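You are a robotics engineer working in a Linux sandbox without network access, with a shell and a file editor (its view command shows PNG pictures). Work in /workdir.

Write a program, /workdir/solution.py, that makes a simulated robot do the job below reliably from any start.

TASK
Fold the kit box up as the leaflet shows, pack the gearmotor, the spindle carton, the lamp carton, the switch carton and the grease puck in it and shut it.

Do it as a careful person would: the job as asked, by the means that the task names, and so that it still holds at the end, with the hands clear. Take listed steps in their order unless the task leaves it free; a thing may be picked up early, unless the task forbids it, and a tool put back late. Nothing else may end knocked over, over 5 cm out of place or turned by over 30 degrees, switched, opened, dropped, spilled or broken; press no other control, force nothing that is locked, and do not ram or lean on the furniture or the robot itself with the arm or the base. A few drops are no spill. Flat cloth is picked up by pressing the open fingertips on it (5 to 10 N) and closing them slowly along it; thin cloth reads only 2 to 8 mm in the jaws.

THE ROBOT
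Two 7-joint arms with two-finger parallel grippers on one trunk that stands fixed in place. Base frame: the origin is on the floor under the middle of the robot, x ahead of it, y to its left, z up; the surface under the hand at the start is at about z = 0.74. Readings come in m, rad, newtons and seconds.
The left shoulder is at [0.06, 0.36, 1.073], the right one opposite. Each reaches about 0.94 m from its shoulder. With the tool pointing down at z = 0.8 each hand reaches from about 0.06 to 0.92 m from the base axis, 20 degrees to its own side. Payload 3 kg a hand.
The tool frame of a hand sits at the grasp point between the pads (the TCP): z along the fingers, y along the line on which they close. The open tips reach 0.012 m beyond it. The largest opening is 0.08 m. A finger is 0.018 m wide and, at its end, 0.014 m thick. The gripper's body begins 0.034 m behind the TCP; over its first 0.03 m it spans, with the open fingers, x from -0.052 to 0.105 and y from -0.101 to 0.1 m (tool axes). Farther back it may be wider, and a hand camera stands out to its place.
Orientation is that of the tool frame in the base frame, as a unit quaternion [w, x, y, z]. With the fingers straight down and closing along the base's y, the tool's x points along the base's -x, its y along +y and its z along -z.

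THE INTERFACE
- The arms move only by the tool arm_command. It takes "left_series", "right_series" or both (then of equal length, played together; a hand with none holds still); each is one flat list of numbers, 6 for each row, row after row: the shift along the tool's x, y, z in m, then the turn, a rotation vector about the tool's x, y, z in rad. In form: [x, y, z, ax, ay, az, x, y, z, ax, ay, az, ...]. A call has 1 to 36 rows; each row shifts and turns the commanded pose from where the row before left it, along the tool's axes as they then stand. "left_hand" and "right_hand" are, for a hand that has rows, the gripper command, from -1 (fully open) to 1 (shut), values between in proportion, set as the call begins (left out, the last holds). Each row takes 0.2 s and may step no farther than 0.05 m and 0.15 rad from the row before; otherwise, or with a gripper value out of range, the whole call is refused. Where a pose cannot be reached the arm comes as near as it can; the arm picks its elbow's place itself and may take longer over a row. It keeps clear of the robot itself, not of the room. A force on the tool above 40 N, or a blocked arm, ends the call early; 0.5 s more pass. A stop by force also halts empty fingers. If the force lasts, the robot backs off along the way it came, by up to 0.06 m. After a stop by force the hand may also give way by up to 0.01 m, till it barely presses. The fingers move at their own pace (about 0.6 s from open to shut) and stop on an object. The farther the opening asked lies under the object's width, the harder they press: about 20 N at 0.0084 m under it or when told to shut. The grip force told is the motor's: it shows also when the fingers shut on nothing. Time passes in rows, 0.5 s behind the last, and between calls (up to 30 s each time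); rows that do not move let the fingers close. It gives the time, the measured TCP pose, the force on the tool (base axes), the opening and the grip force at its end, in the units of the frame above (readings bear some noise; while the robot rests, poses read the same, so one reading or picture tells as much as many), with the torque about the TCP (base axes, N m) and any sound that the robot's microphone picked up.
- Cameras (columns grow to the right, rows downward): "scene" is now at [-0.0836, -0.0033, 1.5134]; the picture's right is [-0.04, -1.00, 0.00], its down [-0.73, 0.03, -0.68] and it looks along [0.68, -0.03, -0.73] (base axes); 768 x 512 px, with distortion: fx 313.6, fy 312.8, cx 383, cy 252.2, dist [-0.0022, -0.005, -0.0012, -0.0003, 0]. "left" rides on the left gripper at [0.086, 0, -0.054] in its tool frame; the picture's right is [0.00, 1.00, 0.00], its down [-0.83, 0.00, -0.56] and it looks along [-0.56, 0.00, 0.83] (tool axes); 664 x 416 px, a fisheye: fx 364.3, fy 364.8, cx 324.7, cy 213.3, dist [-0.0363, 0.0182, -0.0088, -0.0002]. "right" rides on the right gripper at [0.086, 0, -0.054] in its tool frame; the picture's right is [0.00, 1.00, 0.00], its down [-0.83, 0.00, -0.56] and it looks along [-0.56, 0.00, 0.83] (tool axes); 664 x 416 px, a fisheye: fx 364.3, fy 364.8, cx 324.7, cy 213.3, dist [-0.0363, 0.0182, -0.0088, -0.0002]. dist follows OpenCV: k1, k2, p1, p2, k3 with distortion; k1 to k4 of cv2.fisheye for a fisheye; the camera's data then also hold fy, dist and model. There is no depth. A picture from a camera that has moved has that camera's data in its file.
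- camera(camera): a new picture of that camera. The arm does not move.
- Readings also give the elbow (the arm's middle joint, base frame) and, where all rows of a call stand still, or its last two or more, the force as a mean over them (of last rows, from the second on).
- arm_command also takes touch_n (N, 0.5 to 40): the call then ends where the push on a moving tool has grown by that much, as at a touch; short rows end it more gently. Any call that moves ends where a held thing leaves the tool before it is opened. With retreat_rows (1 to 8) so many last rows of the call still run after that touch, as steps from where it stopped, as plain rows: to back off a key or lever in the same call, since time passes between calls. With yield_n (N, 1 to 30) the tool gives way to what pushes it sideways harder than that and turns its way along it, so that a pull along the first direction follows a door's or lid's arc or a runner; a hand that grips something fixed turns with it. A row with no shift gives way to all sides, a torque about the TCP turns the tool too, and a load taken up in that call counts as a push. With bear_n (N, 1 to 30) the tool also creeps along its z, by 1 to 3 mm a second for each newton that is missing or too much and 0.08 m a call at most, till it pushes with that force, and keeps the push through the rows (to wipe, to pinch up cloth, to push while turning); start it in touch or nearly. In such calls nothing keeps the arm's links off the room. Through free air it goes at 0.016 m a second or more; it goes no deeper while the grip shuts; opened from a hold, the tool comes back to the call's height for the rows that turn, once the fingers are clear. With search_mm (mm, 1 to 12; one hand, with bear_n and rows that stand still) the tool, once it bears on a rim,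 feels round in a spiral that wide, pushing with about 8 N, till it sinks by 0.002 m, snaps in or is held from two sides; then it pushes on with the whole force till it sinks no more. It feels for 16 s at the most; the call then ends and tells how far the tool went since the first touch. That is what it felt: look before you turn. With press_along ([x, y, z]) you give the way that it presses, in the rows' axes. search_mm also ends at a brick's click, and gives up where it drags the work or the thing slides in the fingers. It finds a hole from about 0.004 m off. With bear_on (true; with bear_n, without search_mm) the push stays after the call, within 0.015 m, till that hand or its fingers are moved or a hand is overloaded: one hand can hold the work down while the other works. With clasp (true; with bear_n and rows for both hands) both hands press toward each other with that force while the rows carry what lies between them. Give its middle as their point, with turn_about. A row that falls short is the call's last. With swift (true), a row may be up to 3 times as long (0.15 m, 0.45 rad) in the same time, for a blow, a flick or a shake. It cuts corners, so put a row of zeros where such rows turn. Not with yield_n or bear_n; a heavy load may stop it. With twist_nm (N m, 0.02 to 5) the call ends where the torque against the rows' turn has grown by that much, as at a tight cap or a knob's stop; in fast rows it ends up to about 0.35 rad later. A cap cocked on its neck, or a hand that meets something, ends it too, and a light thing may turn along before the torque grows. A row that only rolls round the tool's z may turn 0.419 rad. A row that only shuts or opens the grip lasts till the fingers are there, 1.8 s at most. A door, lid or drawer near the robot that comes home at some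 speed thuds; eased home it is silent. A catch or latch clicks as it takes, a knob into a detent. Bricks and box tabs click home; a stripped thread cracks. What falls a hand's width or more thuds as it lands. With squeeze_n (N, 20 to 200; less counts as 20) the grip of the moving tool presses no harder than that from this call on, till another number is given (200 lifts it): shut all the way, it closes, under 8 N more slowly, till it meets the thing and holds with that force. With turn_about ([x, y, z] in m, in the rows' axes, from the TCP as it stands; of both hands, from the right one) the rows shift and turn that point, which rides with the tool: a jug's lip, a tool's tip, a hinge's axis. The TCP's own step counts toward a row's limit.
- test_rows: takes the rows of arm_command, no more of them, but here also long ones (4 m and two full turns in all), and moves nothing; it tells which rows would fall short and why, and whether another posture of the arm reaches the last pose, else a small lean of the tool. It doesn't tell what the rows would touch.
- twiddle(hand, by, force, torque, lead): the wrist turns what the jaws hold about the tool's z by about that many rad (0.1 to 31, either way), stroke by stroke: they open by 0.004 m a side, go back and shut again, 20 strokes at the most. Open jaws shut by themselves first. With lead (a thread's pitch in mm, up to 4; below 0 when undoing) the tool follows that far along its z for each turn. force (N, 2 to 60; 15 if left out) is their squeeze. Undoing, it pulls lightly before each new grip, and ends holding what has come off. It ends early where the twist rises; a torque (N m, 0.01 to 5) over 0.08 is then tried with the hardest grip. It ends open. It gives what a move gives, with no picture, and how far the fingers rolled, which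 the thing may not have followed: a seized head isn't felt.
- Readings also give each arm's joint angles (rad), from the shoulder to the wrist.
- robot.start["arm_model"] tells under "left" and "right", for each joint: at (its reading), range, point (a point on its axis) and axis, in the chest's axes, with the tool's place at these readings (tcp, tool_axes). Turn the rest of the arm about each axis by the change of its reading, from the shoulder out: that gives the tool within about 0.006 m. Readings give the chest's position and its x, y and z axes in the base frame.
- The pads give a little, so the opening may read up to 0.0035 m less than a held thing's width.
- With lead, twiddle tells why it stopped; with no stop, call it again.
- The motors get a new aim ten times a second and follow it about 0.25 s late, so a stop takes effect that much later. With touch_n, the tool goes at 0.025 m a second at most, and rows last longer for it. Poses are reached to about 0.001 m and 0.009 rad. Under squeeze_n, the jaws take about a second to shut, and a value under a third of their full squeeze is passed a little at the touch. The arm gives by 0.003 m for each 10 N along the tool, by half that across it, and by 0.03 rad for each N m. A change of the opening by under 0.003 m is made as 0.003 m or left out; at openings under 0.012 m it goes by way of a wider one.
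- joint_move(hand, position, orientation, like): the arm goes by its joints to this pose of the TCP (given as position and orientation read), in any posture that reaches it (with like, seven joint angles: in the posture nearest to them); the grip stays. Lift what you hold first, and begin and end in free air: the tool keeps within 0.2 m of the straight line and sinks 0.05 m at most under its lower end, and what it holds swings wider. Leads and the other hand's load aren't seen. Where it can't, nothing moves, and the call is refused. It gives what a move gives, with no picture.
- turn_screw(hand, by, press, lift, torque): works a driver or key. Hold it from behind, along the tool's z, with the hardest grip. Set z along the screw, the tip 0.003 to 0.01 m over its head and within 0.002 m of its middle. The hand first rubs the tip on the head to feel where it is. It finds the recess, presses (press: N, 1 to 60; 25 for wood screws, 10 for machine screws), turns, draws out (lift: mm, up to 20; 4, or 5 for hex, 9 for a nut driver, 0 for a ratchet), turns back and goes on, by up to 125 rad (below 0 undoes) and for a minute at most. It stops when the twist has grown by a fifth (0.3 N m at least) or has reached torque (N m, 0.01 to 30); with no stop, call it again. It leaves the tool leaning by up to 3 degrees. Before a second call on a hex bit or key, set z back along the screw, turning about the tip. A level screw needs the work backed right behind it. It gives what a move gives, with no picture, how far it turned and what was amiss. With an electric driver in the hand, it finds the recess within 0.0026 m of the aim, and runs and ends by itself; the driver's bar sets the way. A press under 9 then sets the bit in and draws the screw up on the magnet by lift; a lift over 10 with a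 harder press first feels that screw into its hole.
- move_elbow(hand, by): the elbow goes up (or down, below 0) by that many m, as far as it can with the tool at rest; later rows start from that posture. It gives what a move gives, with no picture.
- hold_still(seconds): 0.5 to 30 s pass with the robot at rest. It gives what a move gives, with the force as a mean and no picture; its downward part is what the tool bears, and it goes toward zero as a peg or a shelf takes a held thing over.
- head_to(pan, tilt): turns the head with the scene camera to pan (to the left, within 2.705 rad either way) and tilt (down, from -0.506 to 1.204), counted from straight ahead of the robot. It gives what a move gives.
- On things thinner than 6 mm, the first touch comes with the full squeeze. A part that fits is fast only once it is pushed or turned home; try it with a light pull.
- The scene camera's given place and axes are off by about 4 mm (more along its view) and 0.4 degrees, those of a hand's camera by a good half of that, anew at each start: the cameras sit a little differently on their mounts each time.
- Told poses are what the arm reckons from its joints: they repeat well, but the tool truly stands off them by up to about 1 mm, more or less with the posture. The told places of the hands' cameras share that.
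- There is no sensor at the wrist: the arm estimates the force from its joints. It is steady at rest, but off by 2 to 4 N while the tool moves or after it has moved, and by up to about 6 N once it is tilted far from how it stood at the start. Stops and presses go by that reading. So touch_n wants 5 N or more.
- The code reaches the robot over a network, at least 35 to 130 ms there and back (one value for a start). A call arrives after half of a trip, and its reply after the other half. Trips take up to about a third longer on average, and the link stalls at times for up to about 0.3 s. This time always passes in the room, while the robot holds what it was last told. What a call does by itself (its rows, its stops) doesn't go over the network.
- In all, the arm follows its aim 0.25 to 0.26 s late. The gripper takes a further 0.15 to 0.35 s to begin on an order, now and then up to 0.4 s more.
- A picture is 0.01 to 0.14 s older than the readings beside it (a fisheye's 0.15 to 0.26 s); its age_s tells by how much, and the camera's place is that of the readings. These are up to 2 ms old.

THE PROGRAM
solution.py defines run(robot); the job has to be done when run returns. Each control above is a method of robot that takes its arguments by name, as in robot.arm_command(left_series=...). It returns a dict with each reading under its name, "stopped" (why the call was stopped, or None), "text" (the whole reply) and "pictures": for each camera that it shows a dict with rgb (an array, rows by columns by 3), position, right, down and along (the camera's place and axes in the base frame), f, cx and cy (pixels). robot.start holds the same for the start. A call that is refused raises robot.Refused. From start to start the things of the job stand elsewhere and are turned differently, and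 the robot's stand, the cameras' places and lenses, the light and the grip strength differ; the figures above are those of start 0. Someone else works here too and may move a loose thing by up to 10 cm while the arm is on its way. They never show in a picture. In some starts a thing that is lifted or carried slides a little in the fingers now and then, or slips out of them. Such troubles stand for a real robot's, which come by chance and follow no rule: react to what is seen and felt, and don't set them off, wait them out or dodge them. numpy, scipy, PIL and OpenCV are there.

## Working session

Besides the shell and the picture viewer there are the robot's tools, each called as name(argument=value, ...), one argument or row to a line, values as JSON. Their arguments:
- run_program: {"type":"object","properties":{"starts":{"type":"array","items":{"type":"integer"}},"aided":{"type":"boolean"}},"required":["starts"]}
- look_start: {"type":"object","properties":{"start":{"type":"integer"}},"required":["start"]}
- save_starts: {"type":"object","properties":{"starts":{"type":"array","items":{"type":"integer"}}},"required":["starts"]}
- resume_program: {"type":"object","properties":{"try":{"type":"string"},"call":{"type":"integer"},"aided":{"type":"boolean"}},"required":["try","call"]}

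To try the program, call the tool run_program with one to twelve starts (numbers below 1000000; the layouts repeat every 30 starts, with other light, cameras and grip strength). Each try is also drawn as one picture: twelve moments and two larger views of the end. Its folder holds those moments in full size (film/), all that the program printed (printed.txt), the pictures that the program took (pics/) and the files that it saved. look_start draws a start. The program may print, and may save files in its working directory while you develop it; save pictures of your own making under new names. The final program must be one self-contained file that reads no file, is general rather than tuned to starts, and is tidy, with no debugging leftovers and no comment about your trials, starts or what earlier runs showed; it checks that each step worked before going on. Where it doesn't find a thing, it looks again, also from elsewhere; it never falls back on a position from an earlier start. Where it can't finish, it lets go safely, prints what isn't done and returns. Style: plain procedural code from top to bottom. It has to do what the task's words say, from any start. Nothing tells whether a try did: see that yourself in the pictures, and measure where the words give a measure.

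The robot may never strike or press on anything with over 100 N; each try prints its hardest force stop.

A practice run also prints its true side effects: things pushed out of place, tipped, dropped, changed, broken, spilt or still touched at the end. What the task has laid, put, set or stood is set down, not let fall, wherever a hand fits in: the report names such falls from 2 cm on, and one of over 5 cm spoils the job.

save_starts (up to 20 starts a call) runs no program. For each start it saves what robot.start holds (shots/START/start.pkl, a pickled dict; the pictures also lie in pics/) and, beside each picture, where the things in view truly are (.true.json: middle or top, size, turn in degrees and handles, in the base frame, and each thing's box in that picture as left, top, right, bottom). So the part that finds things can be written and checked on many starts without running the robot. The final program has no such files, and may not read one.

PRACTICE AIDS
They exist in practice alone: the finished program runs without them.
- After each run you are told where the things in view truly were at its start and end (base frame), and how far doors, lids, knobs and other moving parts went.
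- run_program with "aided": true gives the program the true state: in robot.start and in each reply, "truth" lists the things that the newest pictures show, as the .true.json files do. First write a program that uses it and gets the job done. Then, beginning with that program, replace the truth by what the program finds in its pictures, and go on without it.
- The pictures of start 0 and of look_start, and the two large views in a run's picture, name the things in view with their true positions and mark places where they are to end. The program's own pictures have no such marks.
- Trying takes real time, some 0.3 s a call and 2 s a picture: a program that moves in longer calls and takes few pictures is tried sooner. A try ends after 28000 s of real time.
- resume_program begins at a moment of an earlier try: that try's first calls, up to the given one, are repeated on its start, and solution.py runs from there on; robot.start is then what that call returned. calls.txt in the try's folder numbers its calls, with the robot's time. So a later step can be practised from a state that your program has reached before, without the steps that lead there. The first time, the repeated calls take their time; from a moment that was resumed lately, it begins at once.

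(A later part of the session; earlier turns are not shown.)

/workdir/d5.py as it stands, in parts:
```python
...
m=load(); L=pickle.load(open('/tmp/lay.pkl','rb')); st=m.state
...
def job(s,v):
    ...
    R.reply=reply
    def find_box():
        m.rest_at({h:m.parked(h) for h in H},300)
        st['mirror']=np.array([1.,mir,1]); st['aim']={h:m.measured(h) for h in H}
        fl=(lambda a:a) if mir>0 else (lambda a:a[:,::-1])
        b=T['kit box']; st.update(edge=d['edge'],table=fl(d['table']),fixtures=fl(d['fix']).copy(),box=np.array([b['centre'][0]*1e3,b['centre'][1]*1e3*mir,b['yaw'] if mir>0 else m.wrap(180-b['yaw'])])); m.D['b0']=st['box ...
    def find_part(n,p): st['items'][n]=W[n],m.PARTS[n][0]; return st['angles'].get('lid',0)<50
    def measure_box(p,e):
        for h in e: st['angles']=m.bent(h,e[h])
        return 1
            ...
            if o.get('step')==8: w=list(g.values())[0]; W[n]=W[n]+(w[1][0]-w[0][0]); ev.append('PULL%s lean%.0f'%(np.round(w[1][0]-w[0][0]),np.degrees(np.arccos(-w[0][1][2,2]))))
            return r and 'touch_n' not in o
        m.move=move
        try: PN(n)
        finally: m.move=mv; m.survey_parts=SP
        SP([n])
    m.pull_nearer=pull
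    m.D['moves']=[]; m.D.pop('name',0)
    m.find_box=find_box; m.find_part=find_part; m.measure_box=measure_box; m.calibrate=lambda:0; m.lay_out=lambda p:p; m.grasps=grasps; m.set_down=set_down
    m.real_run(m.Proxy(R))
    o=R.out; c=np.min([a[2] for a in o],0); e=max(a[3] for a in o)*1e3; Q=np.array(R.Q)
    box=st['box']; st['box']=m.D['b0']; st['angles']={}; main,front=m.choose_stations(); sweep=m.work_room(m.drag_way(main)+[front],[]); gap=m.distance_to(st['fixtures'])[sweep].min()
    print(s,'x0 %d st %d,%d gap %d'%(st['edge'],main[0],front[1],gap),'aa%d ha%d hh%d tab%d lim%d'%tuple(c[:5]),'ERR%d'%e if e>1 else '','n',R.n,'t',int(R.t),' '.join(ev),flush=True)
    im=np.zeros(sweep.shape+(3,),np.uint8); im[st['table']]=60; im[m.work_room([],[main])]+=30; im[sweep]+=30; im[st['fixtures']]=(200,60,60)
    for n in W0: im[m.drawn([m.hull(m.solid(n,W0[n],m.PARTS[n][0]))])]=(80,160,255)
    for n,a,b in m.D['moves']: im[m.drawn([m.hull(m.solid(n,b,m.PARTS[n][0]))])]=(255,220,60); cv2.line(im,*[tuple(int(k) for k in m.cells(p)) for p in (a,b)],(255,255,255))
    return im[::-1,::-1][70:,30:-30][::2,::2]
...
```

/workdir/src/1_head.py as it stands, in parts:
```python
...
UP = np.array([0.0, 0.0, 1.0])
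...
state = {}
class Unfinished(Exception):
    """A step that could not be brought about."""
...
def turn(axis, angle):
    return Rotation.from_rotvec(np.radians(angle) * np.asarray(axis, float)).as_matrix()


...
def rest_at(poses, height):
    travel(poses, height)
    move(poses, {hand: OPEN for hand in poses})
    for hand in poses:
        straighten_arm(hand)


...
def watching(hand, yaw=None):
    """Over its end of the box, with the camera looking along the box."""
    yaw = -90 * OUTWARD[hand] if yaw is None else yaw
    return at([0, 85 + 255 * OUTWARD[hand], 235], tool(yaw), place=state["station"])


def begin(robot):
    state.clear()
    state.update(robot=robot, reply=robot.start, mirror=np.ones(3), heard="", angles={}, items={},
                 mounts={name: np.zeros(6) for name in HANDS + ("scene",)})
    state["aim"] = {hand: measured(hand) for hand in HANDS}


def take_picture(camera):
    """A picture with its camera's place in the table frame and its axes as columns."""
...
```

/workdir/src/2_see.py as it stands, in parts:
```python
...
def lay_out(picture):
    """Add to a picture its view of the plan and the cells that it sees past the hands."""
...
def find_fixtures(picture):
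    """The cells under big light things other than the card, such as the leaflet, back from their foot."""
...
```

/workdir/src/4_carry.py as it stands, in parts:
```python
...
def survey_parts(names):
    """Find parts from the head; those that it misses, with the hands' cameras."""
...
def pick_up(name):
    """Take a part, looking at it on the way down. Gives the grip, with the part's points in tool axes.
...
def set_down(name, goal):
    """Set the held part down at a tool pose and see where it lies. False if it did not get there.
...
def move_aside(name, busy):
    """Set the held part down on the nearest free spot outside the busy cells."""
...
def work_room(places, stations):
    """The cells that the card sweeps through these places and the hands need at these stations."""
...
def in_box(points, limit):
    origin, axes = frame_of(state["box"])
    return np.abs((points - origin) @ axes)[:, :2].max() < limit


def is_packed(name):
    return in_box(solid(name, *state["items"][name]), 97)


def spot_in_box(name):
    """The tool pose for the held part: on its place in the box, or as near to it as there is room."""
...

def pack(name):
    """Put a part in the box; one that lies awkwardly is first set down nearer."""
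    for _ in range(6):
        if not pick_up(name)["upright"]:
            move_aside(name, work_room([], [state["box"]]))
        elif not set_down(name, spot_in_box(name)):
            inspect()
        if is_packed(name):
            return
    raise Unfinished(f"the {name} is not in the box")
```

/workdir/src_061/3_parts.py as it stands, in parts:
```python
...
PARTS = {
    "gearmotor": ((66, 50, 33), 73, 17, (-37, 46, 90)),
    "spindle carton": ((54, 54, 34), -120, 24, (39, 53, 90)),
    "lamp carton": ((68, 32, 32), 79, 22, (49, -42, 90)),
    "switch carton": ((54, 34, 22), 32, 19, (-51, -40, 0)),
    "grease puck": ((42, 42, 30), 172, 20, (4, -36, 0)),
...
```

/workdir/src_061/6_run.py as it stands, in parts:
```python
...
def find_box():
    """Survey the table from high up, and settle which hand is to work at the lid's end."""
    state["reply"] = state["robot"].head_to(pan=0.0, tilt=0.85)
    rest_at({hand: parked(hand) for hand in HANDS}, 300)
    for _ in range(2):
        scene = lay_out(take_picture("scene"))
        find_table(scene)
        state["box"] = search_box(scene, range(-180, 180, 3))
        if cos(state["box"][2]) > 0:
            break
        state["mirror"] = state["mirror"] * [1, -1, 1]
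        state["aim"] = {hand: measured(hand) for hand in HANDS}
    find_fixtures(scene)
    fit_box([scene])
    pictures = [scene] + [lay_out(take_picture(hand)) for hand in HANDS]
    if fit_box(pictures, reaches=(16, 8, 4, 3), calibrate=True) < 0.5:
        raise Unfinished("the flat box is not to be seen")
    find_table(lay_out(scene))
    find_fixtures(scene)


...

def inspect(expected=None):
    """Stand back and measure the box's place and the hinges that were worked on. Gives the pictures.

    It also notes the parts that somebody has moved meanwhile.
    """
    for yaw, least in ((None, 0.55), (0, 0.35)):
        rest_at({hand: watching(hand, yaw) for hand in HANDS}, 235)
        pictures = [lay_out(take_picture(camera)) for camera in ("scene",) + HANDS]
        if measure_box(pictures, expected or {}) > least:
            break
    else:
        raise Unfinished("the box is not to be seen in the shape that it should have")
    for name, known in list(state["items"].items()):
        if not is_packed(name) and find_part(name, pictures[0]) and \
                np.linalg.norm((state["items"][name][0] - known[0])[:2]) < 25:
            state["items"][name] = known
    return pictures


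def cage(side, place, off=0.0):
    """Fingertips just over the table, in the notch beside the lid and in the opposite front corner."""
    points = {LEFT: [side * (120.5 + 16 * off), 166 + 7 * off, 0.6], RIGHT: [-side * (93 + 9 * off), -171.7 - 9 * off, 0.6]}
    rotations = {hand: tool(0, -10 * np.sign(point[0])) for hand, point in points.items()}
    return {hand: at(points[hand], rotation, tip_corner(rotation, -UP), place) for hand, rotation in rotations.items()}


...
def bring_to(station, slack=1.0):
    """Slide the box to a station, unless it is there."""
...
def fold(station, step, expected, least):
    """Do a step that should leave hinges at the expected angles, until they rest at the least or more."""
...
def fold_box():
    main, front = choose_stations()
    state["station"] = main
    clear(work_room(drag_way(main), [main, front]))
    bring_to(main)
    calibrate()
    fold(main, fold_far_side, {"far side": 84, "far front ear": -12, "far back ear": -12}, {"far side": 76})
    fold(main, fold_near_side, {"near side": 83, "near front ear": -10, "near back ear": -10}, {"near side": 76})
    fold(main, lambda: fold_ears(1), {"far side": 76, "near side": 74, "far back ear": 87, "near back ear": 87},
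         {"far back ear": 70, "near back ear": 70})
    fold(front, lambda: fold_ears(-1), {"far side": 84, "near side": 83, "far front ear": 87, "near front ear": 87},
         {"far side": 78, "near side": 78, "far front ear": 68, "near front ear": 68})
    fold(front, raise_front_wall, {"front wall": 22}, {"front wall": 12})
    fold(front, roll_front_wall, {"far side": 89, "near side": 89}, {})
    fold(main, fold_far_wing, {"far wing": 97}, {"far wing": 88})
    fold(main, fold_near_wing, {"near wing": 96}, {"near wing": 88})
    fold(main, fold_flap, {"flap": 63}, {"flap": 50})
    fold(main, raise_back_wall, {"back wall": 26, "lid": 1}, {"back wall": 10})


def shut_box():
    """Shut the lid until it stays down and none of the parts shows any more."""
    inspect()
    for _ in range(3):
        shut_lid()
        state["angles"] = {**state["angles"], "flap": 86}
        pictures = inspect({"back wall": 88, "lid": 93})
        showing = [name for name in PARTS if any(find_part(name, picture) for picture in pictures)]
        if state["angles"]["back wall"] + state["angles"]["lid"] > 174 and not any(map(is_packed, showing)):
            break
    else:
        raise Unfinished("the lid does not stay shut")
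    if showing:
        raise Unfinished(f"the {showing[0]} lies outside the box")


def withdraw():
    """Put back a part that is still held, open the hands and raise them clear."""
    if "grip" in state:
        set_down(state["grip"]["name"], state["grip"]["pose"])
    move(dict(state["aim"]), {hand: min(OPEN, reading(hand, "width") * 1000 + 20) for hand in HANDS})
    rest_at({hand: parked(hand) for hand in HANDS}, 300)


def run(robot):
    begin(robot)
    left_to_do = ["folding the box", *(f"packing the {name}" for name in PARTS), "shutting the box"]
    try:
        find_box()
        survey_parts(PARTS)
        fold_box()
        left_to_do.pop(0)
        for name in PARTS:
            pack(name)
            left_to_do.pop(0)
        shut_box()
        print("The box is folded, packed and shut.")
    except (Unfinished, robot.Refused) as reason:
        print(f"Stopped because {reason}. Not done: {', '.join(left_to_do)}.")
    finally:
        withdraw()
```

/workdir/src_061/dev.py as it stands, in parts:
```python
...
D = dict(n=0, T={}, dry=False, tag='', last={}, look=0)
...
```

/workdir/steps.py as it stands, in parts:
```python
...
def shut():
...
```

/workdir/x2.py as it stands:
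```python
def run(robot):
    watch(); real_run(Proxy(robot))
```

```bash
cd /workdir && python3 - <<'E'
s=open('src/6_run.py').read()
a=s.index('def inspect'); b=s.index('def cage')
s=s[:a]+'''def inspect(expected=None):
    """Stand back and measure the box's place and the hinges that were worked on. Gives the pictures.

    Packed parts go along with the box; a part that shows well outside it at a new place is noted there.
    """
    before, packed = state["box"], list(filter(is_packed, PARTS))
    for yaw, least in ((None, 0.55), (0, 0.35)):
        rest_at({hand: watching(hand, yaw) for hand in HANDS}, 235)
        pictures = [lay_out(take_picture(camera)) for camera in ("scene",) + HANDS]
        if measure_box(pictures, expected or {}) > least:
            break
    else:
        raise Unfinished("the box is not to be seen in the shape that it should have")
    for name in PARTS:
        place, size = state["items"][name]
        if name in packed:
            spin = state["box"][2] - before[2]
            place = state["box"] + turn(UP, spin) @ (place - before)
        if not find_part(name, pictures[0]) or np.linalg.norm((state["items"][name][0] - place)[:2]) < 25 \\
                or name in packed and in_box([state["items"][name][0] * [1, 1, 0]], 115):
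            state["items"][name] = place, size
    return pictures


'''+s[b:]
s=s.replace('''    fold(main, raise_back_wall, {"back wall": 26, "lid": 1}, {"back wall": 10})
''','''    fold(main, raise_back_wall, {"back wall": 26, "lid": 1}, {"back wall": 10})
    bring_to(main, 4)


def pack_box():
    """Put the parts in one by one, looking over the box after each; one that lies awkwardly is first set down nearer."""
    for _ in range(4 * len(PARTS)):
        name = next((name for name in PARTS if not is_packed(name)), None)
        if name is None:
            return
        if pick_up(name)["upright"]:
            set_down(name, spot_in_box(name))
            inspect()
        else:
            move_aside(name, work_room([], [state["box"]]))
    raise Unfinished(f"the {name} does not stay in the box")
''')
s=s.replace('''any more."""
    inspect()
''','''any more."""
''')
a=s.index('def run(')
s=s[:a]+'''def run(robot):
    begin(robot)
    steps = [("finding the box and the parts", find_things), ("folding the box", fold_box),
             ("packing the parts", pack_box), ("shutting the box", shut_box)]
    try:
        while steps:
            steps[0][1]()
            steps.pop(0)
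        print("The box is folded, packed and shut.")
    except (Unfinished, robot.Refused) as reason:
        print(f"Stopped: {reason}. Not done: {', '.join(name for name, _ in steps)}.")
    finally:
        withdraw()
'''
s=s.replace("def find_box():","def find_things():").replace('''    find_fixtures(scene)


def choose''','''    find_fixtures(scene)
    survey_parts(PARTS)


def choose''')
open('src/6_run.py','w').write(s)
s=open('src/4_carry.py').read()
s=s[:s.index('def pack(name)')].rstrip()+'\n\n\n'
open('src/4_carry.py','w').write(s)
s=open('d5.py').read()
s=s.replace("m.D['b0']=st['box']\n","m.D['b0']=st['box']; m.survey_parts(m.PARTS)\n").replace("m.find_box=find_box","m.find_things=find_box")
open('d5.py','w').write(s)
E
./mk.sh x2.py; python3 d5.py "(6,1,17)" 1 a | cut -c1-250
```

```text
The box is folded, packed and shut.
6 x0 279 st 484,-3 gap 19 aa24 ha45 hh11 tab13 lim9  n 377 t 684 greL>132^36 geaL>193^33 lamR>50^38 geaL^146 spiR/12>150^43 spiR^100 lamR^98 swiR^95 greL^137
The box is folded, packed and shut.
1 x0 327 st 552,-98 gap 47 aa25 ha45 hh10 tab13 lim11  n 343 t 634 swiL>96^35 greR>66^36 geaR>18^33 geaR^93 spiL^129 lamL^146 swiL^146 greR^96
The box is folded, packed and shut.
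17 x0 474 st 584,-110 gap 87 aa23 ha45 hh11 tab13 lim26  n 363 t 667 greL>292^82 lamR>77^38 spiR>314^40 geaL>140^33 swiR>29^35 geaL^146 spiR^100 lamR^98 swiR^95 greL^146
```

```bash
cd /workdir && wc -l src/*.py && ls runs | tail -5
```

```text
  251 src/1_head.py
  353 src/2_see.py
   97 src/3_parts.py
  288 src/4_carry.py
  307 src/5_fold.py
  221 src/6_run.py
   94 src/dev.py
 1611 total
062_start18
062_start2
062_start25
062_start26
062_start6
```

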